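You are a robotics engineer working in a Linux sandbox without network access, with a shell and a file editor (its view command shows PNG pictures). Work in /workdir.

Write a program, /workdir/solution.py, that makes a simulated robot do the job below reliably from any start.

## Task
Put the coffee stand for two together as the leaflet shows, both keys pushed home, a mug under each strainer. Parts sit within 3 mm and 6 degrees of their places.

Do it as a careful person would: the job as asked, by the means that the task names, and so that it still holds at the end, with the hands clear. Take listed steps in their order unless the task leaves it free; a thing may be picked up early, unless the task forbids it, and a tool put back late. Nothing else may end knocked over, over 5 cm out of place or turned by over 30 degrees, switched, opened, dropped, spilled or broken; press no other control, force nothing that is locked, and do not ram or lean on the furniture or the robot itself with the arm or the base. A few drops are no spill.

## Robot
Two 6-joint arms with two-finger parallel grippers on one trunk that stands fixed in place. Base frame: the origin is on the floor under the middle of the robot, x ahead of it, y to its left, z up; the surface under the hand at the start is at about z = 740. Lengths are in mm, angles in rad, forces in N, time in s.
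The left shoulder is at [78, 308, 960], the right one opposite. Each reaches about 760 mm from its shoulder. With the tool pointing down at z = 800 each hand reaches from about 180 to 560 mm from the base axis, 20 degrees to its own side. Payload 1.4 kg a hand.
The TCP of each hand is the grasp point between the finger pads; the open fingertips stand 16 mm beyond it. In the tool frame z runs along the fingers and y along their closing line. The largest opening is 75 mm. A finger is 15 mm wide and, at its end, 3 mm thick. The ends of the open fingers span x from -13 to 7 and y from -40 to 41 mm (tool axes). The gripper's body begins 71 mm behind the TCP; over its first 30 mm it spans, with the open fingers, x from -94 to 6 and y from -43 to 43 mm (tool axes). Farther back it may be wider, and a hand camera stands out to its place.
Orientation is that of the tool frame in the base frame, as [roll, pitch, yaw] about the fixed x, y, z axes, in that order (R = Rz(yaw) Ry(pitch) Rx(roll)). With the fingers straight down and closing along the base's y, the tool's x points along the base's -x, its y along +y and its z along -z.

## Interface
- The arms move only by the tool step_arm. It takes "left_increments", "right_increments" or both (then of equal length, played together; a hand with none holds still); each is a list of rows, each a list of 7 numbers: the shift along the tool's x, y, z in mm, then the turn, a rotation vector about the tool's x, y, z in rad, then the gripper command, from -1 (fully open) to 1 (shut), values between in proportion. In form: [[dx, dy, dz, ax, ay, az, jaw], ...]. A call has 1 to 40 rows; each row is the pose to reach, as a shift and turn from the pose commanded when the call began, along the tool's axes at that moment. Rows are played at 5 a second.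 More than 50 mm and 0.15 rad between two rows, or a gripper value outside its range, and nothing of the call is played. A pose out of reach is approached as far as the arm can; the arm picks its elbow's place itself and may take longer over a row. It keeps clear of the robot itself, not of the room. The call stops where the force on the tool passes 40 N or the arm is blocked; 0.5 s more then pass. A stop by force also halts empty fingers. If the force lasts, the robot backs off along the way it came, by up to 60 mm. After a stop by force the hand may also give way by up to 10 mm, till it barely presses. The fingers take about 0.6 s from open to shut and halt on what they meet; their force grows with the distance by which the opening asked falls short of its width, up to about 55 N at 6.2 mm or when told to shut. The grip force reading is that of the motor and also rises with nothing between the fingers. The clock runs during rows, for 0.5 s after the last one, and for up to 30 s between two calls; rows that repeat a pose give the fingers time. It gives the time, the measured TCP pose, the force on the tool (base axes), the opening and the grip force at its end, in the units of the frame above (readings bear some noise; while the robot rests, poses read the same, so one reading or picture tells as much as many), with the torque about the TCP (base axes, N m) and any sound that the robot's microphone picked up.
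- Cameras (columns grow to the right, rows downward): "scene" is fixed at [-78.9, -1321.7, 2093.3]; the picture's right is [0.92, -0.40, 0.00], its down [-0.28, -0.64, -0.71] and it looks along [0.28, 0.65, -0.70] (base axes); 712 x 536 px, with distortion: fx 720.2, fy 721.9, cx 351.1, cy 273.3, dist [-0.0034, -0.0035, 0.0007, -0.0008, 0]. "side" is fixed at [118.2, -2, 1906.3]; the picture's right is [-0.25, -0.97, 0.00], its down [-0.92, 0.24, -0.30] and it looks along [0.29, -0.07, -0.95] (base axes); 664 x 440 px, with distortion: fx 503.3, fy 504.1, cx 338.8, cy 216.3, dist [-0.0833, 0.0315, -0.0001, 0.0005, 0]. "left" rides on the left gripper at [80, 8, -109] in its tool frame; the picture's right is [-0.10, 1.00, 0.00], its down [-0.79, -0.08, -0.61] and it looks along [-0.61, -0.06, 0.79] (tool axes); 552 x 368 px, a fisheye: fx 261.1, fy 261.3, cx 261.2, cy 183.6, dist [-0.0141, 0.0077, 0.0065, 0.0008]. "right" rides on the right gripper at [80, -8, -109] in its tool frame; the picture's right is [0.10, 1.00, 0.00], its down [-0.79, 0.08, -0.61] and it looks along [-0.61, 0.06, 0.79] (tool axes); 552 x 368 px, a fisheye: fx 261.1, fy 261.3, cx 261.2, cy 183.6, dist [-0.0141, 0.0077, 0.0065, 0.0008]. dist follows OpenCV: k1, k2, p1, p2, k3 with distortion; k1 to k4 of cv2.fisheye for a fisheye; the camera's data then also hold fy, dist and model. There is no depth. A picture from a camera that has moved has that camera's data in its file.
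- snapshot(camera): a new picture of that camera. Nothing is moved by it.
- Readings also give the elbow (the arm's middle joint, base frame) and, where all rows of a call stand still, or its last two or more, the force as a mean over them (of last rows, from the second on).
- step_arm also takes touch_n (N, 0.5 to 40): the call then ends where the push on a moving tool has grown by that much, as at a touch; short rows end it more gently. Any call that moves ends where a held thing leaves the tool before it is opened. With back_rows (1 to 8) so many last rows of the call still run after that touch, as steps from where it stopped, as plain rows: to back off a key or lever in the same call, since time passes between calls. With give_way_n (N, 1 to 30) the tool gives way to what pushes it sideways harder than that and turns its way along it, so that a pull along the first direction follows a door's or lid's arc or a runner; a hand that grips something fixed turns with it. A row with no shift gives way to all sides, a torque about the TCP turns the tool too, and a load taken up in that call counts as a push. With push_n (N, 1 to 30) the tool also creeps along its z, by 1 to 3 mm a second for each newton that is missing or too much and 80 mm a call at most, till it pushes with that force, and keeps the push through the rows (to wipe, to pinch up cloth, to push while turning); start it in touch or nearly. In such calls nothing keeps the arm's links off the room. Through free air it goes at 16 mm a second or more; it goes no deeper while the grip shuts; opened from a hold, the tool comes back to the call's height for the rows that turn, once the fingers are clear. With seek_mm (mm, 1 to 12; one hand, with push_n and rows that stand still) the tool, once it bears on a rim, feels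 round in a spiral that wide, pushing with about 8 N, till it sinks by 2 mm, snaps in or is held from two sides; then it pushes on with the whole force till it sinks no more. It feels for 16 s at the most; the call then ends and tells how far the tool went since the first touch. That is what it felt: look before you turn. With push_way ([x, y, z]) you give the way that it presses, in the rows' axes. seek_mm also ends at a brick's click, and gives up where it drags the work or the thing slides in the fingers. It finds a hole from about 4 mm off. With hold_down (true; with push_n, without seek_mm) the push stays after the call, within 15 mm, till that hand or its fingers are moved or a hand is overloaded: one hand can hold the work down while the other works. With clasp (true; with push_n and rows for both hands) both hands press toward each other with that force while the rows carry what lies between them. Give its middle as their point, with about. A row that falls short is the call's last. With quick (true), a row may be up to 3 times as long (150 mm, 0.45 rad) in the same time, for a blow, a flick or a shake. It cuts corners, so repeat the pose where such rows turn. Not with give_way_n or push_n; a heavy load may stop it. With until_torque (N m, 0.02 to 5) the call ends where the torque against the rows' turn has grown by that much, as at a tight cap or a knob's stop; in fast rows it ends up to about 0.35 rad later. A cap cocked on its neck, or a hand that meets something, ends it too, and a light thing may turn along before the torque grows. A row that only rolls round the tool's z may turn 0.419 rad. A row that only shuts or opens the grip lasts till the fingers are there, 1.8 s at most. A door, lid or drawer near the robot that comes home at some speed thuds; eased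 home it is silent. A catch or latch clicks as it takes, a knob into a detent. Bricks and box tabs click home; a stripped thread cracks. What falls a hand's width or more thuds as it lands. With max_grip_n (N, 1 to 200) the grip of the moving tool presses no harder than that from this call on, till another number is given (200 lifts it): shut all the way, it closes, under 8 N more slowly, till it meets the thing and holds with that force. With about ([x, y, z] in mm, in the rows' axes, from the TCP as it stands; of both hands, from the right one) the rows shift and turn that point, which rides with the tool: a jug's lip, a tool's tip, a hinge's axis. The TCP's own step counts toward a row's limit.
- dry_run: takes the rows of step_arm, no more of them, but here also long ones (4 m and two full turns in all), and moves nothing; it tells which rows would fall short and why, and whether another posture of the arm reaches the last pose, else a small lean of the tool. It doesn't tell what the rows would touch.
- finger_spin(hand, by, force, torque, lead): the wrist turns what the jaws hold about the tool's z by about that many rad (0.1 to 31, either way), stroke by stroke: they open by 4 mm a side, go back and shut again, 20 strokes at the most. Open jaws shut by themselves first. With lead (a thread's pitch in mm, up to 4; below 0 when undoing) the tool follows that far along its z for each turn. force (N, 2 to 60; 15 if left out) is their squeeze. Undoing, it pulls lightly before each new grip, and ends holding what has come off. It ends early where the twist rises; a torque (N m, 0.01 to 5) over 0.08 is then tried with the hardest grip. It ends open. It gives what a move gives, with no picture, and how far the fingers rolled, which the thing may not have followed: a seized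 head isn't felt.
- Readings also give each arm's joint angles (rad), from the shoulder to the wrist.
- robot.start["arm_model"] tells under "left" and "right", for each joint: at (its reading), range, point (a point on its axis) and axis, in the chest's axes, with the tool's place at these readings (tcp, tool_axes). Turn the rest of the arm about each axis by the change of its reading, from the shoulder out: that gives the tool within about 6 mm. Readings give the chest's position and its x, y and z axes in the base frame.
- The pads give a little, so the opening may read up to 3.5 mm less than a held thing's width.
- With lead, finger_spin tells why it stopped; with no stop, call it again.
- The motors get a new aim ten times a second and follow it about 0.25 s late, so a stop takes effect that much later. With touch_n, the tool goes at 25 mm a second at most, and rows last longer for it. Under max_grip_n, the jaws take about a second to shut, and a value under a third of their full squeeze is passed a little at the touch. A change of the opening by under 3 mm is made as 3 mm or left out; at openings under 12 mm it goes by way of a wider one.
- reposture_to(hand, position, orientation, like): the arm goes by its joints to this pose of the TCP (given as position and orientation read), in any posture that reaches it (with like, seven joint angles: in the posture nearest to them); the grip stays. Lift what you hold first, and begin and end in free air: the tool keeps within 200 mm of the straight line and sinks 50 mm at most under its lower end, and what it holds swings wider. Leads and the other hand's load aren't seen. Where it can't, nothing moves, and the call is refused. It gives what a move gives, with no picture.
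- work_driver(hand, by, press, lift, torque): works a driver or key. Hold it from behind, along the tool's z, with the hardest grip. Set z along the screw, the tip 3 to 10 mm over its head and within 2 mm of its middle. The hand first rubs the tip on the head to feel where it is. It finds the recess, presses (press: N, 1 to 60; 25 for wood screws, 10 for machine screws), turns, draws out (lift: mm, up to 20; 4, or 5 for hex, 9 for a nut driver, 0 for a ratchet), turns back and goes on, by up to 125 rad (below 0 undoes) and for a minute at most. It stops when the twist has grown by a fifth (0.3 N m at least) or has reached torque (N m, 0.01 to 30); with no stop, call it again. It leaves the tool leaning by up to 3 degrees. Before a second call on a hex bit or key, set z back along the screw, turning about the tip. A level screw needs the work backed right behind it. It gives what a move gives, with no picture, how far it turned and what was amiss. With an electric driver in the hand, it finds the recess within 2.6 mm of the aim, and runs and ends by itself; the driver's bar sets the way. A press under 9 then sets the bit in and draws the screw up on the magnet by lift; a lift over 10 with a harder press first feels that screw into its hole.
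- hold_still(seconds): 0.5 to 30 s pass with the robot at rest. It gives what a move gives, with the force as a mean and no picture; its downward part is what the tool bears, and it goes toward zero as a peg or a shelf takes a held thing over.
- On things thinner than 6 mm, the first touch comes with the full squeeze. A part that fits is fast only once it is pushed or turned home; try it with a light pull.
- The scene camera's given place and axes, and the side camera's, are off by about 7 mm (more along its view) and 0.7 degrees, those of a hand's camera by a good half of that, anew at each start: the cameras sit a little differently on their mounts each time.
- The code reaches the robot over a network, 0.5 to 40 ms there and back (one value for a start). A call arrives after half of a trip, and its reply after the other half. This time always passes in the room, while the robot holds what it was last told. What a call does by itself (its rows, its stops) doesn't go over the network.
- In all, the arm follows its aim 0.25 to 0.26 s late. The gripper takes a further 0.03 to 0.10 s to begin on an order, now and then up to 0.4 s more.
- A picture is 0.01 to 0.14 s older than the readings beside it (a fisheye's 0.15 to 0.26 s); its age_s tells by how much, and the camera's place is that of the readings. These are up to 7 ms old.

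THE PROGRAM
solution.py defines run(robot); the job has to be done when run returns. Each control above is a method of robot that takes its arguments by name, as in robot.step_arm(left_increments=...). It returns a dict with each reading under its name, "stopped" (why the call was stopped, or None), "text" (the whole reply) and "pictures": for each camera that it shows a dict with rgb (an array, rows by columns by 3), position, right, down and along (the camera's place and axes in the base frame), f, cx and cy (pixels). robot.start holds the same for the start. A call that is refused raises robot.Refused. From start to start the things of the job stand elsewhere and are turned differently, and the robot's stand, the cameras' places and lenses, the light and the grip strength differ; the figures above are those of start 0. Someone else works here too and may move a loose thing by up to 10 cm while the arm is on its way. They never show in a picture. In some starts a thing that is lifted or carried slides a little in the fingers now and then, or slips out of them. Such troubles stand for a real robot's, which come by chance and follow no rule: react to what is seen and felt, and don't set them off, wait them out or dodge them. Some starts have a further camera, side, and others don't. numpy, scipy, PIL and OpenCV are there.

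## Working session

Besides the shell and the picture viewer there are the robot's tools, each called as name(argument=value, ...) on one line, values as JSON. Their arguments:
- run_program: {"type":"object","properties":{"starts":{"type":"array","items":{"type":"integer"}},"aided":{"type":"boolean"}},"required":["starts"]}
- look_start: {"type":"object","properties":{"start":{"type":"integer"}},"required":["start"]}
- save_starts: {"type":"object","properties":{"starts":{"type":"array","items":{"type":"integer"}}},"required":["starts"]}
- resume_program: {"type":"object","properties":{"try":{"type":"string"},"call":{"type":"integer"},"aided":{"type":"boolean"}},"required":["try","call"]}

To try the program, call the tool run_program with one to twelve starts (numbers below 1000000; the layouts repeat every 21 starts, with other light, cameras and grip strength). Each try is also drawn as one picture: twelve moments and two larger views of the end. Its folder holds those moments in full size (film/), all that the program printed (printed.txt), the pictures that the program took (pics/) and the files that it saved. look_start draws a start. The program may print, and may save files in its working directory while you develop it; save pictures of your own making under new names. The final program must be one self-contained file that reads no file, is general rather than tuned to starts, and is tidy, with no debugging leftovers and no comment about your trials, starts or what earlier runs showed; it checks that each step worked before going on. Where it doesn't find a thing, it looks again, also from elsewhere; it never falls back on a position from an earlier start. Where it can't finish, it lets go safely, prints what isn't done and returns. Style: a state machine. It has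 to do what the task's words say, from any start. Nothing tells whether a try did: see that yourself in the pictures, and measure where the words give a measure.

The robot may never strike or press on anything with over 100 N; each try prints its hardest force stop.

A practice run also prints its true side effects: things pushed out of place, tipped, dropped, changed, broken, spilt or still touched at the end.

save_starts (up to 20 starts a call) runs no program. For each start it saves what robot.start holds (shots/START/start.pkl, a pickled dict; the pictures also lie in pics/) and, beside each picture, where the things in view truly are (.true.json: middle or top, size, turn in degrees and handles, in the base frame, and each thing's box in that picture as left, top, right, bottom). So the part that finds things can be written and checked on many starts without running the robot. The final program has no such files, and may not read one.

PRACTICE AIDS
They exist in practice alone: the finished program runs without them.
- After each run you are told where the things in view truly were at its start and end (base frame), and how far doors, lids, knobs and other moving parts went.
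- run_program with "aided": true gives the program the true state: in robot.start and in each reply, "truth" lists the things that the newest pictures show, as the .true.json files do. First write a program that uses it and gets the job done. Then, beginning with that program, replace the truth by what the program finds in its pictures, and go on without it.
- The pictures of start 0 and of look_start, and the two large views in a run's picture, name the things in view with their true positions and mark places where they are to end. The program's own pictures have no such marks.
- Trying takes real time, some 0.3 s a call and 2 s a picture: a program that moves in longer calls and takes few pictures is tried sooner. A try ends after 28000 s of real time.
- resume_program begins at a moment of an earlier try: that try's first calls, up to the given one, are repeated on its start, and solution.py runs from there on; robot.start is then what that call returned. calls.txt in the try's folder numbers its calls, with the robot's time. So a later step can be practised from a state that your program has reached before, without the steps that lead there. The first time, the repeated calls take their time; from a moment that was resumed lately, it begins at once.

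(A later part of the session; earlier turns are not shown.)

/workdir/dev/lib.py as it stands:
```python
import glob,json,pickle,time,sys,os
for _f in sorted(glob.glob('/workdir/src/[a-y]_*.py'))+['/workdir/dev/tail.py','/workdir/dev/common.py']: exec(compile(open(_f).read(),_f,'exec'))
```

```bash
cd /workdir; export OMP_NUM_THREADS=1; cat dev/t_ins.py; cat dev/lg.sh; cat dev/tail.py; python3 dev/t_ins.py 17_7:620:760 | head -80
```

```text
# t_ins.py run:from:to ... : error of the held part to its goal at each call (seat's axes), through looks
exec(open('/workdir/dev/lib.py').read())
np.set_printoptions(precision=1,suppress=True,linewidth=200)
for a in sys.argv[1:]:
    r,n0,n1=a.split(':');d=rundir(r);n0,n1=int(n0),int(n1);ck={}
    for f in sorted(glob.glob(d+'/ck/[0-9]*.pkl'),key=os.path.getmtime): ck[int(os.path.basename(f)[:4])]=f
    m=None
    for k,name,arg,rep in calls(d+'/calls.pkl'):
        if k<n0: continue
        if k>n1: break
        st=''
        if k in ck: m,st=load_state(ck[k])
        elif m and name=='step_arm': m.world.read(rep)
        if not m or not m.part or m.part.status!='held' or not m.move or m.move.ending!='seat': continue
        h=m.move.hand;p=m.part;G=m.goal()@p.frame.local;nose=pose((24,0,4)) if p.name=='key' else pose();S=m.place(m.seat)
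        e=deg(to_twist(inverse(G@nose)@p.pose@nose)).reshape(2,3)@G[:3,:3].T@S[:3,:3]
        if name=='step_arm' or st: print(k,str(e.ravel()).replace('  ',' '),'F',np.array(rep.get(h+'_contact_force',[0,0,0]))@S[:3,:3],st)
#!/bin/bash
# lg.sh run_start from to [all]
d=$(ls -d /workdir/runs/$(printf %03d ${1%_*})_start${1#*_}); awk -v a=$2 -v b=$3 -v all=$4 '{ if (match($0,/#[0-9]+/)) n=substr($0,RSTART+1,RLENGTH-1)+0; if (n>=a && n<=b && (all || $0 !~ /^  #/)) print }' $d/log.txt | sed -E 's/ +/ /g; s/\[ /[/g; s/ \]/]/g' | cut -c1-${W:-200}


# ===== development tail (not part of the final program) =====
import os, pickle, sys, time, traceback
os.environ.setdefault("OMP_NUM_THREADS", "1")
np.set_printoptions(precision=1, suppress=True, linewidth=170)
_G = globals()
_SH = {id(v): k for k, v in _G.items() if isinstance(v, Shape)}
_SH.update({id(f): ("F", i) for i, f in enumerate(FINGERS)})

class _P(pickle.Pickler):
    def persistent_id(self, o):
        if isinstance(o, type) and _G.get(o.__name__) is o and o.__module__ == Shape.__module__: return ("cls", o.__name__)
        if isinstance(o, Shape): return ("shape", _SH[id(o)])
        if isinstance(o, Kind): return ("kind", o.name)
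        if isinstance(o, Spy): return ("robot",)
class _U(pickle.Unpickler):
    robot = None
    def persistent_load(self, p):
        if p[0] == "cls": return _G[p[1]]
        if p[0] == "shape": return _G[p[1]] if isinstance(p[1], str) else FINGERS[p[1][1]]
        if p[0] == "kind": return KINDS[p[1]]
        return self.robot
def load_state(f, robot=None):
    u = _U(open(f, "rb")); u.robot = robot; return u.load()

_LOG = None
def log(*a):
    global _LOG
    _LOG = _LOG or open("log.txt", "a"); print(*a, file=_LOG, flush=True)

class Spy:
    def __init__(s, robot, n=0):
        s.r, s.n, s.start, s.Refused, s.clock, s.truth, s.calls = robot, n, robot.start, robot.Refused, 0, {}, open("calls.pkl", "ab")
    def __getattr__(s, name):
        def f(**k):
            r = getattr(s.r, name)(**k); s.n += 1; s.last = r; s.clock = r.get("clock", s.clock)
            if name == "step_arm":
                h = "left" if "left_increments" in k else "right"; rows = np.array(k[h + "_increments"])
                odd = r["stopped"] or "as far as" in r["text"] or "sound" in r["text"] or "hear" in r["text"] or len(k) > 1
                log(f"  #{s.n} {s.clock:.1f} {h[0]} n{len(rows)} d{rows[-1,:3]} p{np.array(r[h+'_position'])} F{np.array(r[h+'_contact_force'])} g{r[h+'_finger_gap']} {r[h+'_gripper_force']}", {a: b for a, b in k.items() if "incr" not in a} or "", ("\n!! " + str(r["stopped"]) + " | " + " ".join(l for l in r["text"].splitlines() if not l.startswith(("left_", "right_", "chest", "clock")))) if odd else "")
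            pickle.dump((s.n, name, k, {a: b for a, b in r.items() if a != "pictures"}), s.calls); s.calls.flush()
            return r
        return f

_NAMES = {'stand base': 'base', 'top board': 'board', 'wooden key': 'key', 'painted crest': 'crest', 'drip dish': 'dish', 'blue enamel mug': 'mug', 'strainer cone': 'strainer', 'stand post': 'post'}
def draw(world, view, sc=2):
    im = cv2.resize(np.ascontiguousarray((255 * (view.rgb / 230).clip(0, 1) ** .7).astype('uint8')[..., ::-1]), None, fx=sc, fy=sc, interpolation=cv2.INTER_CUBIC)
    bl = world.blockers(view.frame); C = inverse(view.frame.pose)
    for t in [t for t in world.present() if t.shape.clear] + [t for t in view.fits if t.name == "finger"]:
        e = visible_edges(view, t.shape, C @ t.pose, bl(t), 3); u = view.pixels(carry(C @ t.pose, e.points)); f = view.fits.get(t)
        col = (255, 255, 0) if f is None else (0, 255, 0) if f.quality > GOOD_FIT else (255, 0, 255)
        for a in u: cv2.circle(im, tuple(np.round(((a + .5) * sc - .5) * 16).astype(int)), 7, col, -1, cv2.LINE_AA, 4)
        if f and len(u): cv2.putText(im, f'{f.quality:.2f}', tuple((u.mean(0) * sc).astype(int)), 0, .45, (0, 255, 255), 1)
    return im
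def degs(t): return np.r_[t[:3], np.degrees(t[3:])]

_look, _enter, _plan = Assembly.look, Assembly.enter, Assembly.plan
def _dlook(self, camera, *a, **k):
    w = self.world; before = {t: (t.status, t.pose) for t in w.things}; b0 = self.base.pose; t0 = time.time()
    os.makedirs("ck", exist_ok=True); os.makedirs("ov", exist_ok=True)
    if DUMP: _P(open(f"ck/look{self.robot.n + 1 + (camera in HANDS and not w.still):04d}.pkl", "wb")).dump((self, camera))
    view = _look(self, camera, *a, **k)
    if DUMP: pickle.dump(self.robot.last["pictures"][camera], open(f"ck/pic{self.robot.n:04d}.pkl", "wb"))
    txt = " ".join(f"{t.name[:3]}:{f.quality:.2f}/{f.points}" for t, f in view.fits.items())
    chg = " ".join(f"{t.name}:{before[t][0]}>{t.status}" if before[t][0] != t.status else f"{t.name}~{apart(inverse(b0) @ before[t][1], inverse(self.base.pose) @ t.pose)[0]:.0f}" for t in w.things if before[t][0] != t.status or t.status != "missing" and apart(inverse(b0) @ before[t][1], inverse(self.base.pose) @ t.pose)[0] > 4)
    log(f"LOOK #{self.robot.n} {camera} {time.time() - t0:.1f}s", txt, "|", chg)
    p = self.part
    if p is not None and p.status != "missing":
        rel = inverse(self.base.pose) @ p.pose; rows = adjoint(inverse(p.pose)) @ (p.frame.jacobian() - self.base.frame.jacobian())
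        line = f"     {p.name} {p.status} in base {degs(to_twist(rel))} sd {np.array2string(degs(np.sqrt(np.diag(w.belief.about(rows)))), precision=2)}"
        if p.status == "held": line += f" off grasp {degs(to_twist(inverse(w.holder(p).grasp.tools) @ inverse(p.frame.local)))}"
        log(line)
    tr = self.robot.last.get("truth"); tr = tr if isinstance(tr, list) else (tr or {}).get("things", [])
    for t in tr:
        if _NAMES.get(t["name"]) == "base": self.robot.truth["base"] = t
    if p is not None and p.status != "missing" and "base" in self.robot.truth:
        b = self.robot.truth["base"]; B = pose([*b["centre"][:2], 740]) @ turn(Z, b["yaw"])
        if B[:3, 1] @ self.base.pose[:3, 1] < 0: B = B @ turn(Z, 180)
        mine = carry(inverse(self.base.pose) @ p.pose, [p.shape.middle])[0]
        c = [(carry(inverse(B), [t["centre"]])[0], t) for t in tr if _NAMES.get(t["name"]) == p.name]
        if c:
            at, t = min(c, key=lambda e: length(e[0] - mine))
            log(f"     TRUTH {at} yaw {(t['yaw'] - b['yaw'] + 180) % 360 - 180} tilt {t['tilt']} est-truth {mine - at} base {b['centre'][:2]} {b['yaw']}")
    cv2.imwrite(f"ov/{self.robot.n:04d}.jpg", draw(w, view), [1, 88])
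    return view
def _denter(self, state):
    os.makedirs("ck", exist_ok=True)
    _P(open(f"ck/{self.robot.n:04d}_{state.__name__}.pkl", "wb")).dump((self, state.__name__))
    log(f"STATE #{self.robot.n} t={self.robot.clock:.0f} real={time.time() - _T0:.0f} {state.__name__} {self.part.name if self.part else ''}")
    if STOP_AT and STOP_AT(self, state.__name__): return None
    try: return _enter(self, state)
    except Trouble as e: log("TROUBLE", e); raise
def _dplan(self, part, *a, **k):
    t0 = time.time(); m = _plan(self, part, *a, **k)
    log(f"PLAN {part.name} {time.time() - t0:.1f}s", m and f"{m.hand} w{m.grasp.widths:.0f} tcp{m.grasp.tools[:3, 3]} z{np.array2string(m.grasp.tools[:3, 2], precision=2)} > {m.ending} {m.goal[:3, 3]} cost {m.cost:.1f}")
    return m
Assembly.look, Assembly.enter, Assembly.plan = _dlook, _denter, _dplan
RESUME, STOP_AT, DUMP, EXPERIMENT, _T0 = None, None, True, None, time.time()

def run(robot):
    try:
        if RESUME:
            spy = Spy(robot, int(os.path.basename(RESUME)[:4])); machine, state = load_state(RESUME, spy)
            for a in machine.arms.values(): a.__dict__.setdefault("goal", None)
            if "left_position" in robot.start: machine.world.read(robot.start)
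            if EXPERIMENT: return EXPERIMENT(machine)
            machine.run(getattr(machine, state))
        else: Assembly(Spy(robot)).run()
    except Exception:
        log(traceback.format_exc()); print(traceback.format_exc()[-100:])
    log(f"END real={time.time() - _T0:.0f}")
START = int(os.getcwd().split("start")[-1]) if "start" in os.getcwd() else -1
def skip(*names):
    global STEPS
    STEPS = tuple(s for s in STEPS if s[0] not in names) + tuple(s for s in STEPS if s[0] in names)
def limit(seconds, troubles=6):
    global STOP_AT
    Assembly.PATIENCE = troubles
    STOP_AT = lambda m, s: time.time() - _T0 > seconds
640 [ 170.6 -222.6  16.5 -106.6 -34.2 -107.8] F [-0.4  4.5 -5.3] carry
641 [ 170.9 -222.3  16.4 -106.6 -34.2 -107.8] F [ 0.2  1.4 -2.6] 
642 [ 170.6 -222.8  16.7 -106.7 -35. -107.7] F [0. 0. 0.] bring
643 [ 160. -296.8 264.6 -66.2 -22.9 -44.9] F [ 5.  -6.1 -5.3] 
644 [ 5.6 -4.6 36.7 -0.9 -1.5 -0.2] F [ 0.8 -0.3 -0.2] 
645 [ 3.6 -1.6 26.2 -0.4 -0.8 -0.2] F [-3.8  2.4 -1.5] 
646 [-1.1 1.3 39.3 0.2 0.3 0. ] F [-3.4  3.7 -1. ] 
647 [ 1. -0.9 31.3 -0.2 -0. -0. ] F [-2.1  1.8 -1.7] 
648 [-0.1 -0.2 36.5 -0.  0.1 0.1] F [-0.  -0.2  0.1] 
649 [-0.2 -0.2 36.6 -0.  0.1 0.1] F [ 0.8 -0.  -0.4] 
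651 [-0.3 0.1 36.9 0.  0.2 0. ] F [-0.9  1.9 -1.8] 
652 [-0.4 -0.1 36.9 0.  0.2 0. ] F [ 0.5  0.1 -1.5] 
653 [-0.4 -0.1 36.9 0.  0.2 0. ] F [-0.  -1.1 -1. ] 
654 [ 0.6 -1.5 36.8 -0.1 -0. -0.7] F [0. 0. 0.] line_up
655 [-0.9 0.8 37.2 0.  0.1 -0.1] F [ 4.1 -4.5 -0.1] 
656 [ 1.1 -1.7 24.7 -0.3 -0.3 -0.2] F [-2.   2.3 -0.3] 
657 [-1.  0. 27.3 0.1 -0.  0. ] F [ 2.3 -2.3 -1.9] 
658 [-1.2 0. 27.5 0.1 0.1 0. ] F [ 0.6 -0.1 -1.3] 
660 [-1.1 -0.1 27.3 0.1 0.1 -0.9] F [0. 0. 0.] insert
661 [-0.4 -0.3 24.4 -0.  0.1 -0.3] F [-9.2  9.  -1.7] 
662 [-0.7 -0.1 23.  0.3 -0.  0.3] F [ 9.  -8.4 -2. ] 
663 [ 0.5 1.3 22.9 0.3 -0.  0.2] F [ 1.1 -1.9 -1. ] 
664 [ 0.8 -0.4 21.6 -0.1 -0.1 0. ] F [ 9.1 -9.6 -2.3] 
665 [ 0.5 -0.4 22. -0.1 0.  0. ] F [-0.2 -2.2 -1.5] 
666 [-0.9 0.6 22.3 0.1 0.1 0. ] F [ 4.5 -5.5 -2.1] 
667 [-1.  0.5 22.6 0.1 0.1 0. ] F [ 1.7 -2.4 -1.5] 
668 [-0.9 0.6 22.6 0.1 0.1 0. ] F [ 1.1 -2.2 -1.5] 
669 [ 0.3 1. 21.2 0.1 0.1 -0. ] F [-9.6  8.1 -0.3] 
670 [ 0.5 0.2 19.8 -0.1 0.  0. ] F [-1.5  1.8 -1.4] 
671 [ 0.2 0.2 18.2 0.  0.  0.1] F [-0.9  1.9 -1. ] 
672 [ 0.2 0.3 18.  0.  0. -0.1] F [-1.1  0.6  0.5] 
673 [ 0.  0.2 18.5 0.1 0.2 0. ] F [-6.7  6.4  1.8] 
674 [ 0.1 0.1 18.1 0.  0.2 -0. ] F [-0.5  2.4  2. ] 
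675 [-0.1 -0.4 17.1 -0.3 0.2 -0.1] F [  9.8 -11.    0.2] 
676 [ 0.1 0.1 18. -0.2 0.2 -0.2] F [ 6.5 -8.1 -1.3] line_up
677 [-0.8 -0.8 20.9 -0.3 0.1 -0.1] F [-4.1  4.8 -0.5] 
678 [ 1.7 -1.3 21.7 -0.3 -0.3 0.1] F [ 1.8 -1.2 -2. ] 
679 [ 0.4 -0. 27.6 -0.1 -0.3 -0. ] F [ 2.6 -1.6 -1.4] 
680 [ 0.4 -0. 27.9 -0.1 -0.3 -0. ] F [-0.  -0.1 -1.5] 
682 [ 1.5 1. 27.5 -0. -0.4 -0.1] F [0. 0. 0.] insert
683 [ 0.3 0.3 18.9 0.1 0.  0.1] F [ 7.3 -6.8 -2.5] 
684 [-0.3 0.6 19.3 0.2 0.1 0.1] F [-2.6  1.6 -0.9] 
685 [-0.2 0.7 19.  0.2 0.1 0.1] F [-1.6  1.3 -0.5] 
686 [-0.5 0.5 18.6 0.2 0.2 0.1] F [-1.8  2.8  0.4] 
687 [-0.6 0.1 17.9 0.1 0.3 -0.3] F [-1.3  3.1  4.5] 
688 [-0.6 0.2 18.3 0.1 0.2 -0.3] F [-1.4  3.   1.8] 
689 [-0.1 0.3 21.3 0.1 0.2 -0.1] F [-0.8  1.4 -0.4] line_up
690 [ 1.3 -0.9 22.3 -0.1 -0.1 -0. ] F [-1.9  2.5 -1.4] 
691 [-0.4 1.1 30.1 0.2 0.2 -0. ] F [ 1.5 -2.3 -1.8] 
692 [ 0.4 -0.8 27.9 -0.1 -0.2 -0. ] F [ 8.  -7.4 -2. ] 
693 [ 0.6 -0.1 28.3 -0. -0.2 -0.1] F [-0.8  1.  -0.3] 
695 [ 0.3 -0. 28.1 -0.  0.  0. ] F [0. 0. 0.] insert
696 [-1.1 1.2 28.8 0.2 0.3 0.1] F [ 0.7  0.7 -0.2] 
697 [-0.7 1.9 24.4 0.2 0.3 0. ] F [-7.1  6.9 -0.3] 
698 [-0.9 0.5 23.6 0.1 0.2 0.1] F [ 0.3 -0.3 -0.5] 
699 [-1.4 1. 22.2 0.1 -0.  0.2] F [ 2.1 -1.4 -1. ] 
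700 [-0.5 -0.3 19.1 -0.1 0.1 -0.1] F [-6.1  8.5  0.4] 
701 [-0.5 0.1 18.8 -0.1 0.1 -0.1] F [ 3.  -1.5 -1.6] 
702 [-1.3 0.2 18.3 -0. -0.  0.1] F [ 9.1 -8.6 -1. ] 
703 [-1.2 0.5 18.6 0.  0.1 0.1] F [-1.4  2.1  1.1] 
704 [-1.  0.5 18.4 0.1 0.1 0.1] F [-1.8  2.5  2.7] 
705 [-1.  1. 18.6 0.2 0.4 0. ] F [-6.   6.4  2.9] 
706 [-1.5 0.6 18.6 -0.1 0.1 0. ] F [ 3.2 -2.1 -1.2] line_up
707 [-0.9 -0.2 19. -0.2 -0.1 0.1] F [ 7.5 -8.1 -3. ] 
708 [ 0.7 -1.3 22.8 0. -0.3 0.1] F [-7.5  9.  -1.4] 
709 [-1.  0. 26.3 0.3 0.1 0.1] F [-9.6 11.2 -0.3] 
710 [ 0.1 0.3 24.6 0.2 -0. -0. ] F [-1.2  1.9 -1.4] 
712 [ 0.3 -0. 24.5 0.1 -0.2 -0.1] F [0. 0. 0.] insert
713 [ 0.1 0.5 24.6 0.2 -0.2 -0.1] F [ 4.5 -4.5 -1.3] 
714 [ 1.  1.8 22.3 0.1 -0. -0.2] F [-10.8  10.4  -0.3] 
715 [-0.6 -0.6 23.2 -0.1 -0.1 0.1] F [ 7.  -8.6 -2.1] 
716 [ 0.5 -0. 22.3 -0.2 -0.2 0.1] F [ 1.6 -2.4 -1.4] 
717 [ 0.2 -0. 21.7 -0.1 -0.1 0.1] F [-1.5  0.3 -0.8] 
718 [-0.2 0.2 19.2 0.2 0.3 0.1] F [-0.9  2.2 -1.2] 
719 [ 0.  0. 18.8 0.2 0.2 0.1] F [ 1.3 -0.9 -1.3] 
720 [ 1.1 1.1 18.1 0.  0.2 -0.2] F [ 7.5 -9.5 -0.8] 
721 [-0.8 -0.3 18.5 0.1 0.3 -0.1] F [0.4 0.8 1.5] 
722 [-0.1 0.6 17.9 0.1 0.2 0.1] F [ 3.1 -4.   0.7] 
723 [-0.3 0.5 17.7 -0.1 0.2 -0.1] F [ 4.  -4.9  1.3] 
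724 [-0.2 0.7 16.9 -0.  0.3 -0.1] F [ 8.6 -8.   1.7] 
```

```bash
cd /workdir; cat src/c_belief.py; cat src/a_geometry.py | sed -n 1,170p
```

```text
# ------------------------------------------------------------------------------------------ what is believed

class Belief:
    """A Kalman filter over small corrections to poses and to the arms' joint readings."""

    def __init__(self):
        self.mean, self.covariance = np.zeros(0), np.zeros((0, 0))

    def claim(self, sigmas):
        slots = np.arange(len(sigmas)) + len(self.mean)
        self.mean, self.covariance = np.pad(self.mean, (0, len(slots))), np.pad(self.covariance, (0, len(slots)))
        self.covariance[slots, slots] = np.square(sigmas)
        return slots

    def fade(self, slots, kept, covariance):
        """Keeps only a share of what is known about these slots; the rest is drawn anew."""
        self.mean[slots] *= kept
        self.covariance[slots] *= np.reshape(kept, (-1, 1))
        self.covariance[:, slots] *= kept
        self.covariance[np.ix_(slots, slots)] += (1 - np.square(kept)) * covariance

    def about(self, rows):
        return rows @ self.covariance @ rows.T

    def learn(self, rows, information, pull, floor):
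        """Takes in a measurement of rows @ (truth - mean), in information form, that is no surer than floor."""
        link = self.covariance @ rows.T
        gain = link @ np.linalg.inv(np.eye(len(rows)) + information @ (rows @ link + floor))
        self.mean += gain @ pull
        self.covariance -= gain @ information @ link.T
        self.covariance = (self.covariance + self.covariance.T) / 2


def pivoted(placed, pivot, sigmas):
    """The covariance of a pose's twist, from sigmas that go by its parent's axes and turn it about its pivot."""
    change = adjoint(inverse(placed) @ pose(carry(placed, [pivot])[0]))
    return change @ np.diag(np.square(sigmas)) @ change.T


class Frame:
    """An uncertain pose, relative to a parent or (with none) to the base frame."""

    def __init__(self, belief, local, sigmas, parent=None):
        self.belief, self.slots = belief, belief.claim(np.zeros(6))
        self.put(local, sigmas, parent)

    def put(self, local, sigmas, parent=None, pivot=(0, 0, 0)):
        self.anchor, self.parent = local, parent
        self.belief.fade(self.slots, 0.0, pivoted(local, pivot, sigmas))

    def shake(self, sigmas, pivot=(0, 0, 0)):
        """Allows for the frame's having moved a little."""
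        self.belief.covariance[np.ix_(self.slots, self.slots)] += pivoted(self.local, pivot, sigmas)

    def rename(self, step):
        """Moves the frame within its thing, keeping what is known of it."""
        change = np.eye(len(self.belief.mean))
        change[np.ix_(self.slots, self.slots)] = adjoint(inverse(step))
        self.anchor, self.belief.mean[self.slots] = self.local @ step, 0
        self.belief.covariance = change @ self.belief.covariance @ change.T

    @property
    def local(self):
        return self.anchor @ from_twist(self.belief.mean[self.slots])

    @property
    def pose(self):
        return self.parent.pose @ self.local if self.parent else self.local

    def jacobian(self):
        rows = self.parent.jacobian() if self.parent else np.zeros((6, len(self.belief.mean)))
        rows[:, self.slots] += adjoint(self.pose)
        return rows


class Linkage:
    """Where a tool truly is, given its readings: the arm's foot and joints are off, sag and have some play."""
    PLAY = np.radians([0.12, 0.12, 0.12, 0.2, 0.25, 0.25])

    def __init__(self, belief, hand, angles):
        self.belief, self.hand, self.angles = belief, hand, angles
        self.foot = Frame(belief, pose(WAIST[hand]), spread((9, 7, 5), 0.5))
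        self.offset = belief.claim(np.radians([0.7, 0.7, 0.7, 2.5, 2.5, 2.5]))
        self.sag = belief.claim(np.radians([0.01, 0.1, 0.15, 0.6, 0.6, 0.6]))
        self.play = belief.claim(self.PLAY)
        belief.mean[self.sag] = np.radians([0, 0.05, 0.05, 0.8, 1.1, 0.5])
        self.load = (0.0, np.zeros(3))

    def moved_to(self, angles):
        travel = np.abs(angles - self.angles)
        self.belief.fade(self.play, np.exp(-(travel + travel.mean()) / 0.5), np.diag(self.PLAY ** 2))
        self.angles = angles

    def torques(self, angles):
        tool, points, directions = forward(self.hand, angles)
        return gravity_torques(points, directions, tool, (self.load[0], carry(tool, [self.load[1]])[0]))

    def slack(self, angles):
        mean = self.belief.mean
        return mean[self.offset] + mean[self.play] + mean[self.sag] * self.torques(angles)

    @property
    def true_angles(self):
        return self.angles + self.slack(self.angles)

    @property
    def stance(self):
        return self.foot.pose @ pose(-WAIST[self.hand])

    @property
    def pose(self):
        return self.stance @ forward(self.hand, self.true_angles)[0]

    def reach(self, tools):
        """The true joint angles for these poses of the tool, and the room that their readings have to the limits."""
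        return backward(self.hand, inverse(self.stance) @ tools, self.belief.mean[self.offset])

    def reading_at(self, angles):
        """The pose that is read, and to be commanded, where the joints truly have these angles."""
        return forward(self.hand, angles - self.slack(angles))[0]

    def jacobian(self):
        _, points, directions = forward(self.hand, self.true_angles)
        screws = adjoint(self.stance) @ np.c_[np.cross(points, directions), directions].T
        rows = self.foot.jacobian()
        rows[:, self.offset] = rows[:, self.play] = screws
        rows[:, self.sag] = screws * self.torques(self.angles)
        return rows

"""Puts the coffee stand for two together, in the order that its leaflet shows.

The parts are known by their shapes. Their outlines are fitted to the pictures, and a Kalman filter draws from
these fits where the parts are and how far the arms and cameras are off their readings. A planner picks the
grasps, with a set-down or a hand-over where one grasp can't take a part to its place. A state machine carries
the plan out and checks every step. Lengths are in mm; poses are 4 x 4 matrices, often in stacks.
"""
import itertools
from dataclasses import dataclass, replace
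from functools import cached_property, partial

import cv2
import numpy as np
from scipy.sparse.csgraph import dijkstra
from scipy.spatial import ConvexHull
from scipy.spatial.distance import cdist
from scipy.spatial.transform import Rotation

HANDS = ("left", "right")
OTHER = {"left": "right", "right": "left"}
TABLE = 740.0
X, Y, Z = 0, 1, 2
DOWN = np.array([0, 0, -1.0])
RANDOM = np.random.default_rng(0)


# ---------------------------------------------------------------------------------------------------- poses

def pose(place=(0, 0, 0), axes=np.eye(3)):
    place, axes = np.asarray(place, float), np.asarray(axes, float)
    matrix = np.zeros(np.broadcast_shapes(place.shape[:-1], axes.shape[:-2]) + (4, 4))
    matrix[..., :3, :3], matrix[..., :3, 3], matrix[..., 3, 3] = axes, place, 1
    return matrix


def rotation(axis, angle):
    i, j = (axis + 1) % 3, (axis + 2) % 3
    matrix = np.zeros(np.shape(angle) + (3, 3))
    matrix[..., axis, axis] = 1
    matrix[..., i, i] = matrix[..., j, j] = np.cos(angle)
    matrix[..., j, i], matrix[..., i, j] = np.sin(angle), -np.sin(angle)
    return matrix


def shift(x=0, y=0, z=0):
    return pose(np.stack(np.broadcast_arrays(x, y, z), -1))


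def turn(axis, degrees):
    return pose(axes=rotation(axis, np.radians(degrees)))


def inverse(matrix):
    axes = matrix[..., :3, :3].swapaxes(-1, -2)
    return pose(-(axes @ matrix[..., :3, 3:])[..., 0], axes)


def carry(matrix, points):
    """The points as each pose of the stack places them."""
    return np.asarray(points, float) @ matrix[..., :3, :3].swapaxes(-1, -2) + matrix[..., None, :3, 3]


def from_twist(twist):
    twist = np.array(twist, float)
    return pose(twist[..., :3], Rotation.from_rotvec(twist[..., 3:]).as_matrix())


def to_twist(matrix):
    return np.concatenate([matrix[..., :3, 3], Rotation.from_matrix(matrix[..., :3, :3]).as_rotvec()], -1)


def adjoint(matrix):
    """Turns a small twist about a frame's own axes into one about the base frame's."""
    axes, result = matrix[:3, :3], np.zeros((6, 6))
    result[:3, :3] = result[3:, 3:] = axes
    result[:3, 3:] = np.cross(matrix[:3, 3], axes.T).T
    return result


def apart(first, second):
    """The distance and the angle, in degrees, between two poses."""
    step = inverse(first) @ second
    cosine = (np.trace(step[..., :3, :3], axis1=-2, axis2=-1) - 1) / 2
    return length(step[..., :3, 3]), np.degrees(np.arccos(cosine.clip(-1, 1)))


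def length(vectors):
    return np.linalg.norm(vectors, axis=-1)


def unit(vectors):
    return vectors / np.maximum(length(vectors), 1e-9)[..., None]


def spread(millimetres, degrees):
    return np.r_[np.broadcast_to(millimetres, 3), np.radians(np.broadcast_to(degrees, 3))]


def grid(*ranges):
    return [values.ravel() for values in np.meshgrid(*ranges, indexing="ij")]


def flat(poses):
    return poses.reshape(-1, 4, 4)


# ----------------------------------------------------------------------------------------------------- arms

WAIST = {"left": np.array([60.0, 300, 960]), "right": np.array([60.0, -300, 960])}
LOWEST = np.array([-2.5, -1.536, 0.24, -1.536, -1.536, -2.059])
HIGHEST = np.array([2.5, 2.059, 3.054, 1.536, 1.536, 2.059])
SHOULDER, UPPER_ARM, FOREARM, WRIST_LINK = 20.0, 264.0, np.array([245.0, 0, 60]), 74.0
FLANGE = np.array([[0, 0, 1.0], [0, 1, 0], [-1, 0, 0]])
WRIST_TO_TCP = np.array([44, 0, 166.3])


def forward(hand, angles):
    """The tool's pose at these joint angles, and a point on each joint's axis with that axis."""
    waist, shoulder, elbow, pitch, yaw, roll = np.moveaxis(angles, -1, 0)
    plane = rotation(Z, waist)
    at_shoulder = WAIST[hand] + SHOULDER * plane[..., X]
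    at_elbow = at_shoulder + UPPER_ARM * (plane @ rotation(Y, shoulder))[..., Z]
    at_pitch = at_elbow + plane @ rotation(Y, shoulder + elbow - np.pi / 2) @ FOREARM
    link = plane @ rotation(Y, shoulder + elbow + pitch - np.pi / 2)
    at_wrist = at_pitch + WRIST_LINK * link[..., X]
    axes = link @ rotation(Z, yaw) @ rotation(X, roll) @ FLANGE
    points = [np.broadcast_to(WAIST[hand], at_wrist.shape), at_shoulder, at_elbow, at_pitch, at_wrist, at_wrist]
    directions = [plane[..., Z], plane[..., Y], plane[..., Y], plane[..., Y], link[..., Z], axes[..., Z]]
    return pose(at_wrist + axes @ WRIST_TO_TCP, axes), np.stack(points, -2), np.stack(directions, -2)


def backward(hand, tools, offset=0):
    """The joint angles for these tool poses, and the room left to the nearest limit (below 0: out of reach)."""
    wrist = tools[..., :3, 3] - tools[..., :3, :3] @ WRIST_TO_TCP - WAIST[hand]
    waist = np.arctan2(wrist[..., Y], wrist[..., X])
    axes = rotation(Z, -waist) @ tools[..., :3, :3] @ FLANGE.T
    slope = np.arctan2(-axes[..., 2, 0], axes[..., 0, 0])
    yaw, roll = np.arcsin(axes[..., 1, 0].clip(-1, 1)), np.arctan2(-axes[..., 1, 2], axes[..., 1, 1])
    out = length(wrist[..., :2]) - SHOULDER - WRIST_LINK * np.cos(slope)
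    up = wrist[..., Z] + WRIST_LINK * np.sin(slope)
    span, forearm = np.hypot(out, up), length(FOREARM)
    bend = np.arccos(((span ** 2 - UPPER_ARM ** 2 - forearm ** 2) / (2 * UPPER_ARM * forearm)).clip(-1, 1))
    shoulder = np.arctan2(out, up) - np.arctan2(forearm * np.sin(bend), UPPER_ARM + forearm * np.cos(bend))
    elbow = bend + np.arctan2(FOREARM[Z], FOREARM[X])
    angles = np.stack([waist, shoulder, elbow, slope - shoulder - elbow + np.pi / 2, yaw, roll], -1)
    room = np.minimum(angles - offset - LOWEST, HIGHEST - angles + offset)
    room[..., 2] = np.minimum(room[..., 2], (UPPER_ARM + forearm - span) / 60)
    return angles, room.min(-1)


def gravity_torques(points, directions, tool, load):
    """The torque, in N m, that the links and a load (kg, place) put on each joint."""
    masses = [(1.3, (points[1] + points[2]) / 2, 2), (1.0, (points[2] + points[3]) / 2, 3), (0.45, points[3], 3),
              (0.4, points[4], 4), (0.7, carry(tool, [[-40, 0, -110]])[0], 6), (*load, 6)]
    torques = np.zeros(6)
    for mass, place, joints in masses:
        torques[:joints] += (np.cross(place - points, [0, 0, -9.81e-3 * mass]) * directions).sum(1)[:joints]
    return torques


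def pointing(place, yaw=0, pitch=0, roll=0):
    """The tool at a place: fingers down, swung up by pitch toward the direction yaw, and rolled about them."""
    return pose(place) @ turn(Z, yaw) @ turn(Y, 180 - np.asarray(pitch)) @ turn(Z, roll)
```

```bash
cd /workdir; export OMP_NUM_THREADS=1; cat dev/zoom.py; W=220 dev/lg.sh 17_7 640 700 | head -40; python3 dev/zoom.py 3 500 17_7:654,660,659,682,681,695:post
```

```text
# zoom.py cols size run:n[,n][:part] ... -> tmp/a.png ; refits with the current code
exec(open('/workdir/dev/lib.py').read())
cols,S=int(sys.argv[1]),int(sys.argv[2]);ims=[]
for a in sys.argv[3:]:
    r,ns,*nm=a.split(':')
    for n in ns.split(','):
        m,v,cam=at_look(r,int(n));w=m.world
        fits=w.observe(v,[t for t in w.present() if t.shape.clear])
        p=max([t for t in fits if t.name==nm[0]],key=lambda t:fits[t].points) if nm else m.part
        C=inverse(v.frame.pose);e=visible_edges(v,p.shape,C@p.pose,w.blockers(v.frame)(p),3);u,nr,_=v.project(e,C@p.pose)
        off,fd=v.nearest_edges(u,nr,1.0)
        c=(u.max(0)+u.min(0))/2;h=np.ptp(u,axis=0).max()/2+12;k=S/(2*h)
        M=np.array([[k,0,S/2-k*c[0]],[0,k,S/2-k*c[1]]])
        im=cv2.warpAffine(np.ascontiguousarray((255*(v.rgb/np.percentile(v.rgb,98)).clip(0,1)**.6).astype('uint8')[...,::-1]),M,(S,S),flags=cv2.INTER_CUBIC)
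        if not os.environ.get('RAW'):
          for x,f in zip(u,fd): cv2.circle(im,tuple(np.round((M@np.r_[x,1])*16).astype(int)),16,(0,255,0) if f>.45 else (255,0,255),-1,cv2.LINE_AA,4)
        cv2.putText(im,f'{r}:{n} q{fits[p].quality:.2f}' if p in fits else 'nofit',(4,16),0,.55,(0,255,255),1);ims.append(im)
sheet(ims,cols)
STATE #640 t=735 real=998 carry post
LOOK #642 right 1.8s bas:0.59/248 pos:0.73/164 mug:0.73/77 dis:0.74/74 dis:0.72/49 pos:0.78/45 boa:0.87/41 | 
 post held in base [45.6 -222.8 29.7 -106.7 -35. -107.7] sd [2.3 0.5 1.07 0.2 0.69 0.98] off grasp [-0.2 -0.1 -0.9 -0.6 0.2 0.]
 TRUTH [141. -154. 31.] yaw 24.0 tilt 90 est-truth [-0.2 -0.8 -0.6] base [445.0, 100.0] -90.0
PLAN post 0.0s right w50 tcp[12.1 0.1 118.9] z[-0.82 -0.01 -0.58] > seat [440.2 226.2 753.5] cost 1.6
STATE #642 t=735 real=1000 bring post
LOOK #650 right 2.2s pos:0.83/139 lea:0.67/89 mug:0.79/53 key:0.73/55 cre:0.84/34 bas:0.89/16 | 
 post held in base [-125. -1.5 49.6 -0.2 -0.4 0.4] sd [2.34 0.42 1.12 0.18 0.53 1.06] off grasp [0.1 -0. -1. -0.4 -0.3 0.]
 TRUTH [-124. -2. 166.] yaw -180.0 tilt 0 est-truth [-1.9 0.8 0.6] base [445.0, 100.0] -90.0
LOOK #654 left 2.1s pos:0.55/300 boa:0.63/187 bas:0.57/169 lea:0.45/108 mug:0.65/58 pos:0.72/38 dis:0.67/26 mug:0.67/20 | 
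 post held in base [-124.4 -1.5 49.8 -0.1 -0. -0.7] sd [0.56 0.41 0.34 0.16 0.24 0.38] off grasp [-0.7 -0.2 0.3 -1.3 0. -0.5]
 TRUTH [-124. -2. 166.] yaw -180.0 tilt 0 est-truth [-0.4 0.7 0.8] base [445.0, 100.0] -90.0
STATE #654 t=758 real=1031 line_up post
LOOK #659 right 1.8s pos:0.74/130 mug:0.71/95 lea:0.63/89 key:0.74/64 cre:0.82/37 bas:0.89/27 boa:0.93/18 | 
 post held in base [-124.9 -0.1 40.3 0. -0.7 -0.1] sd [1.63 0.38 1.28 0.17 0.51 0.88] off grasp [-0.5 -0. 0. -1.3 -0.7 -0.7]
 TRUTH [-126. -1. 157.] yaw -179.0 tilt 1 est-truth [-0.3 0.8 0.3] base [445.0, 100.0] -90.0
LOOK #660 left 1.6s pos:0.67/327 boa:0.67/181 bas:0.55/160 lea:0.46/111 mug:0.71/60 pos:0.75/41 mug:0.67/20 dis:0.65/19 | 
 post held in base [-126.1 -0.1 40.3 0.1 0.1 -0.9] sd [0.54 0.35 0.36 0.15 0.23 0.34] off grasp [-0.9 -0.2 0.4 -1.9 0.1 -1.2]
 TRUTH [-126. -1. 157.] yaw -179.0 tilt 1 est-truth [0.1 0.8 0.3] base [445.0, 100.0] -90.0
STATE #660 t=762 real=1038 insert post
STATE #676 t=775 real=1055 line_up post
LOOK #681 right 2.0s pos:0.75/131 mug:0.74/101 lea:0.62/89 key:0.74/61 cre:0.79/39 bas:0.88/29 boa:0.92/20 | 
 post held in base [-122.8 1.1 40.5 -0. -1.1 -0.1] sd [1.67 0.46 1.3 0.17 0.53 0.88] off grasp [-0.7 -0.1 0.1 -2. -0.7 -1.1]
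 TRUTH [-124. 0. 158.] yaw -178.0 tilt 0 est-truth [-1. 1.1 -0.5] base [445.0, 100.0] -90.0
LOOK #682 left 1.7s pos:0.66/320 boa:0.67/183 bas:0.54/161 lea:0.46/113 mug:0.76/59 pos:0.73/46 dis:0.67/19 mug:0.68/20 | 
 post held in base [-123.5 1. 40.5 -0. -0.4 -0.1] sd [0.59 0.4 0.37 0.15 0.23 0.36] off grasp [-1.3 -0.2 0.7 -2. -0. -1.1]
 TRUTH [-124. 0. 158.] yaw -178.0 tilt 0 est-truth [-0.2 1. -0.5] base [445.0, 100.0] -90.0
STATE #682 t=778 real=1062 insert post
STATE #689 t=784 real=1070 line_up post
LOOK #694 right 2.0s pos:0.77/132 mug:0.70/91 lea:0.63/88 key:0.77/61 cre:0.81/39 boa:0.93/19 bas:0.92/20 | 
 post held in base [-125.2 0. 41.1 -0. 0. -0.1] sd [1.73 0.48 1.3 0.17 0.57 0.88] off grasp [-1.2 -0.2 0.5 -2.1 0.3 -1.1]
 TRUTH [-125. -1. 158.] yaw -178.0 tilt 0 est-truth [-0.1 1.1 0.1] base [445.0, 100.0] -90.0
LOOK #695 left 1.8s pos:0.65/323 boa:0.66/184 bas:0.56/158 lea:0.45/113 mug:0.79/57 pos:0.73/46 mug:0.70/20 dis:0.74/19 | 
 post held in base [-124.7 -0. 41.1 -0. 0. 0.] sd [0.59 0.4 0.37 0.15 0.23 0.36] off grasp [-1.3 -0.2 0.7 -1.9 0.2 -1.]
 TRUTH [-125. -1. 158.] yaw -178.0 tilt 0 est-truth [0.3 1. 0.1] base [445.0, 100.0] -90.0
STATE #695 t=788 real=1077 insert post
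```

View /workdir/tmp/a.png

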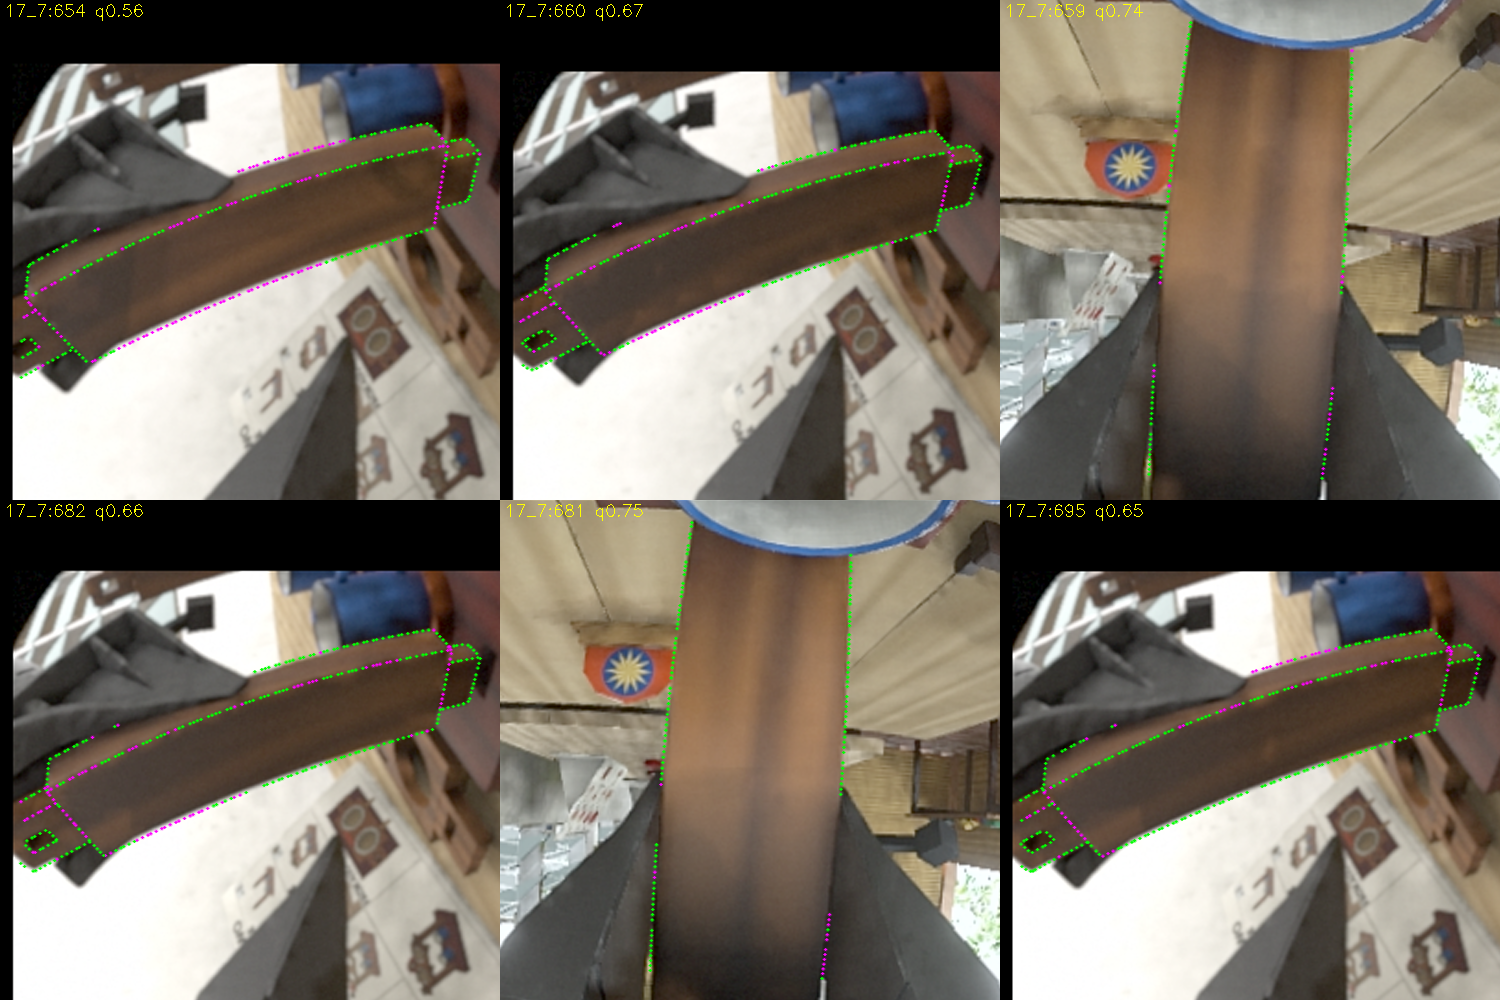

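```bash
cd /workdir; cat src/d_view.py | sed -n 1,200p; cat dev/t_held.py; cat dev/lib.py
```

```text
# ------------------------------------------------------------------------------------------------- pictures

def camera_pose(picture):
    axes = np.array([picture["right"], picture["down"], picture["along"]], float).T
    return pose(picture["position"], Rotation.from_matrix(axes).as_matrix())


def opponent(rgb):
    """Brightness, red against green and green against blue."""
    return np.asarray(rgb, np.float32) @ np.float32([[1 / 3, 1, 0], [1 / 3, -1, 1], [1 / 3, 0, -1]])


CELL = 6
PLAN = np.stack(np.meshgrid(np.arange(-60, 1000, CELL), np.arange(-1000, 1000, CELL), indexing="ij"), -1)


def cells(points):
    """The row and column of the plan at which each point lies."""
    return np.int32(((points[..., :2] - PLAN[0, 0]) / CELL + 0.5).clip(0, np.subtract(PLAN.shape[:2], 1)))


def fill(plan, points, value):
    cv2.fillConvexPoly(plan, cv2.convexHull(cells(points)[:, ::-1].copy()), value)


class View:
    """A picture, with its lens and the frame of its camera."""
    DIRECTIONS = 8

    def __init__(self, picture, frame):
        self.rgb, self.frame = np.ascontiguousarray(picture["rgb"], np.uint8), frame
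        self.fisheye = "fisheye" in str(picture.get("model"))
        self.focus = np.array([picture["f"], picture.get("fy", picture["f"])])
        self.centre = np.array([picture["cx"], picture["cy"]])
        self.lens = np.r_[picture.get("dist", []), np.zeros(5)][:5]
        self.size = np.array(self.rgb.shape[1::-1])
        self.edge_maps = {}

    def pixels(self, points):
        """Where points, given in the camera's frame, show."""
        if self.fisheye:
            radius = np.maximum(np.hypot(points[..., X], points[..., Y]), 1e-6)
            angle = np.minimum(np.arctan2(radius, points[..., Z]), 1.5)
            bent = angle * np.polyval([*self.lens[3::-1], 1], angle ** 2)
            return points[..., :2] * (bent / radius)[..., None] * self.focus + self.centre
        k1, k2, p1, p2, k3 = self.lens
        x, y = np.moveaxis((points[..., :2] / np.maximum(points[..., 2:], 1)).clip(-1.2, 1.2), -1, 0)
        square = x * x + y * y
        gain = np.polyval([k3, k2, k1, 1], square)
        bent = [x * gain + 2 * p1 * x * y + p2 * (square + 2 * x * x),
                y * gain + 2 * p2 * x * y + p1 * (square + 2 * y * y)]
        return np.stack(bent, -1) * self.focus + self.centre

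    def shows(self, pixels):
        inside = ((pixels > 4) & (pixels < self.size - 5)).all(-1)
        return inside & (length((pixels - self.centre) / self.focus) < 1.05)

    def pick(self, maps, layer, pixels):
        columns, rows = np.moveaxis((pixels + 0.5).clip(0, self.size - 1).astype(np.int32), -1, 0)
        return maps[layer, rows, columns]

    @cached_property
    def smooth(self):
        return cv2.GaussianBlur(self.rgb.astype(np.float32), (0, 0), 0.6)

    def from_above(self, image, height):
        """An image of the picture's size, laid out over the plan of the table as it shows at this height."""
        pixels = self.pixels(carry(inverse(self.frame.pose), np.c_[PLAN.reshape(-1, 2), np.full(PLAN.size // 2, height)]))
        pixels[~self.shows(pixels)] = -9
        return cv2.remap(image, pixels.astype(np.float32).reshape(PLAN.shape), None, cv2.INTER_LINEAR)

    @cached_property
    def likeness(self):
        """For each colour, how likely each pixel is to be of it. The table's own colour serves as the measure."""
        shades = opponent(np.log(self.smooth + 8))
        samples, table = self.from_above(shades, TABLE).reshape(-1, 3), np.float32([4.6, 0.16, 0.31])
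        for width in (0.14, 0.08, 0.05):
            near = length((samples - table) * [0.12, 1, 1]) < width
            table = np.median(samples[near], 0) if near.sum() > 100 else table
        layers = []
        for glare, shade, scatter in COLOURS.values():
            scale = np.float32([0.35, scatter, scatter])
            offsets, line = (shades - table - np.float32(glare)) / scale, np.subtract(shade, glare, dtype="f") / scale
            offsets -= (offsets @ line / (line @ line)).clip(0, 1)[..., None] * line
            layers.append((1 + (offsets ** 2).sum(-1) / 4) ** -4)
        return dict(zip(COLOURS, layers / (np.sum(layers, 0) + 0.02)))

    def edge_map(self, reach):
        """For each direction, how clearly an edge that faces this way passes within reach of each pixel."""
        if reach not in self.edge_maps:
            kernel = np.ones((reach, reach))
            self.edge_maps[reach] = np.array([cv2.GaussianBlur(cv2.dilate(layer, kernel), (0, 0), reach / 2)
                                              for layer in self.edge_strengths])
        return self.edge_maps[reach]

    @cached_property
    def edge_strengths(self):
        shades = opponent(np.log(cv2.GaussianBlur(self.smooth, (0, 0), 0.8) + 25)) * np.float32([1, 1.6, 1.1])
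        dx, dy = cv2.Sobel(shades, -1, 1, 0) / 8, cv2.Sobel(shades, -1, 0, 1) / 8
        xx, xy, yy = (dx * dx).sum(2), (dx * dy).sum(2), (dy * dy).sum(2)
        layers = []
        for angle in np.arange(self.DIRECTIONS) * np.pi / self.DIRECTIONS:
            cos, sin = float(np.cos(angle)), float(np.sin(angle))
            across = np.maximum(xx * cos ** 2 + 2 * xy * cos * sin + yy * sin ** 2, 0)
            power = np.maximum(np.sqrt(across) - 1.5 * np.sqrt(np.maximum(xx + yy - across, 0)), 0) ** 2
            layers.append(power / (power + 0.035 ** 2))
        return layers

    def direction(self, normals):
        angle = np.arctan2(normals[..., Y], normals[..., X])
        return np.round(angle * self.DIRECTIONS / np.pi).astype(np.int32) % self.DIRECTIONS

    def nearest_edges(self, pixels, normals, sigma):
        """How far along each normal the likeliest edge lies, and how much it counts."""
        steps = np.arange(-2 * sigma - 2, 2 * sigma + 2.01, 0.5)
        sideways = np.multiply.outer([-1, 0, 1], normals[:, ::-1] * [1, -1])
        spots = (pixels + sideways)[:, :, None] + steps[:, None] * normals[:, None]
        profile = np.mean([cv2.remap(self.smooth, line.astype(np.float32), None, cv2.INTER_LINEAR,
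                                     borderMode=cv2.BORDER_REPLICATE) for line in spots], 0)
        change = profile[:, 2:] - profile[:, :-2]
        slope = length(opponent(change) * [1, 1.2, 1])
        contrast = length(opponent(change / (profile[:, 1:-1] + 25)) * [1, 1.6, 1.1])[:, 1:-1]
        before, here, after = slope[:, :-2], slope[:, 1:-1], slope[:, 2:]
        offsets = steps[2:-2] + (0.25 * (before - after) / np.minimum(before - 2 * here + after, -1e-6)).clip(-0.3, 0.3)
        weights = (here > before) * (here >= after) * contrast ** 2 / (contrast ** 2 + 0.06 ** 2)
        weights *= np.exp(-0.5 * (offsets / sigma) ** 2)
        best = np.arange(len(pixels)), weights.argmax(1)
        return offsets[best], weights[best]

    def project(self, edges, relative):
        """The pixels of edge points at these poses in the camera's frame, with the edges' outward normals."""
        pixels = self.pixels(carry(relative, edges.points))
        along = self.pixels(carry(relative, edges.points + edges.steps)) - pixels
        outward = self.pixels(carry(relative, edges.points + 0.3 * (edges.first + edges.second))) - pixels
        normals = unit(along[..., ::-1] * [1, -1])
        return pixels, normals * np.where((normals * outward).sum(-1) < 0, -1, 1)[..., None], length(along)


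def facing(edges, relative):
    """Which edge points are on the silhouette, and which on creases that face the camera."""
    sight = unit(inverse(relative)[..., None, :3, 3] - edges.points)
    first, second = (sight * edges.first).sum(-1), (sight * edges.second).sum(-1)
    return (first > 0) != (second > 0), (np.minimum(first, second) > 0.12) & ((edges.first * edges.second).sum(1) < 0.5)


class Blockers:
    """What may stand between a camera and a thing: shapes at their poses, and balls."""

    def __init__(self, shapes, balls):
        self.shapes, self.balls = shapes, balls

    def hide(self, eye, points):
        hidden = self.near_lines(eye, points, self.balls).any(1)
        for shape, placed in self.shapes:
            bound = np.c_[carry(placed, [shape.middle]), shape.radius + 1]
            near = np.flatnonzero(self.near_lines(eye, points, bound)[:, 0] & ~hidden)
            if len(near):
                into = inverse(placed)
                hidden[near] = shape.hides(carry(into, [eye])[0], carry(into, points[near]), 0.5)
        return hidden

    @staticmethod
    def near_lines(eye, points, balls):
        lines, centres = points - eye, balls[:, :3] - eye
        squares, products = (lines ** 2).sum(1)[:, None], lines @ centres.T
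        share = (products / squares).clip(0, 1)
        return (centres ** 2).sum(1) - 2 * share * products + share ** 2 * squares < balls[:, 3] ** 2


def visible_edges(view, shape, relative, blockers, spacing):
    """The edge points of a shape that show in the view, some pixels apart."""
    edges = shape.edges[np.logical_or(*facing(shape.edges, relative))]
    pixels, _, steps = view.project(edges, relative)
    run = np.cumsum(steps) / spacing
    edges = edges[view.shows(pixels) & (np.floor(run) > np.floor(run - steps / spacing))]
    edges = edges[~shape.hides(inverse(relative)[:3, 3], edges.points, -0.3)]
    camera = view.frame.pose
    return edges[~blockers.hide(camera[:3, 3], carry(camera @ relative, edges.points))]


def pixel_rates(view, points, relative):
    """How the points' pixels change with a twist of their frame."""
    placed = carry(relative, points)
    rates = np.stack([view.pixels(placed + 0.1 * axis) - view.pixels(placed) for axis in relative[:3, :3].T], 2) * 10
    return np.concatenate([rates, np.cross(points[:, None], rates)], 2)


def search(view, edges, relative, covariance):
    """The twist within the covariance that lays the edges best on the picture's, found from coarse to fine."""
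    if len(edges) < 8:
        return np.zeros(6)
    values, vectors = np.linalg.eigh(covariance)
    scale = vectors * np.sqrt(values.clip(0))
    edges = edges[::len(edges) // 110 + 1]
    stray = np.sqrt(np.mean((pixel_rates(view, edges.points, relative) @ scale) ** 2) * 12)
    seeds = np.zeros((1, 6))
    if stray < 1.2:
        return seeds[0]
    directions = view.direction(view.project(edges, relative)[1])
# t_held.py run part [max] : refit looks at held parts with the current code, est - truth in the base's frame
exec(open('/workdir/dev/lib.py').read())
import re
np.set_printoptions(precision=1,suppress=True)
run,name=int(sys.argv[1]),sys.argv[2];mx=int(sys.argv[3]) if len(sys.argv)>3 else 6;E=[]
for d in sorted(glob.glob(f'/workdir/runs/{run:03d}_*')):
    T=open(d+'/log.txt').read();r=f"{run}_{d.split('start')[1]}";row=[]
    for g in list(re.finditer(r'LOOK #(\d+) (left|right).*\n +'+name+r' held.*\n +TRUTH \[(.*?)\].*est-truth \[(.*?)\]',T))[:mx]:
        m,v,cam=at_look(r,int(g[1]));w=m.world;p=m.part;fits=w.observe(v,[t for t in w.present() if t.shape.clear])
        mid=p.shape.middle*[1,1,1] if name!='mug' else [11,0,31]
        e=carry(inverse(m.base.pose)@p.pose,[mid])[0]-np.fromstring(g[3],sep=' ');E.append(e)
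        row.append(f"{g[1]}{'' if cam==w.holder(p).hand else '*'} q{fits[p].quality if p in fits else 0:.2f} {e}")
    if row: print(r,' | '.join(row).replace('  ',' ').replace('[ ','['),flush=True)
E=np.array(E);print('rms',np.sqrt((E**2).mean(0)),'median',np.median(abs(E),0))
import glob,json,pickle,time,sys,os
for _f in sorted(glob.glob('/workdir/src/[a-y]_*.py'))+['/workdir/dev/tail.py','/workdir/dev/common.py']: exec(compile(open(_f).read(),_f,'exec'))
```

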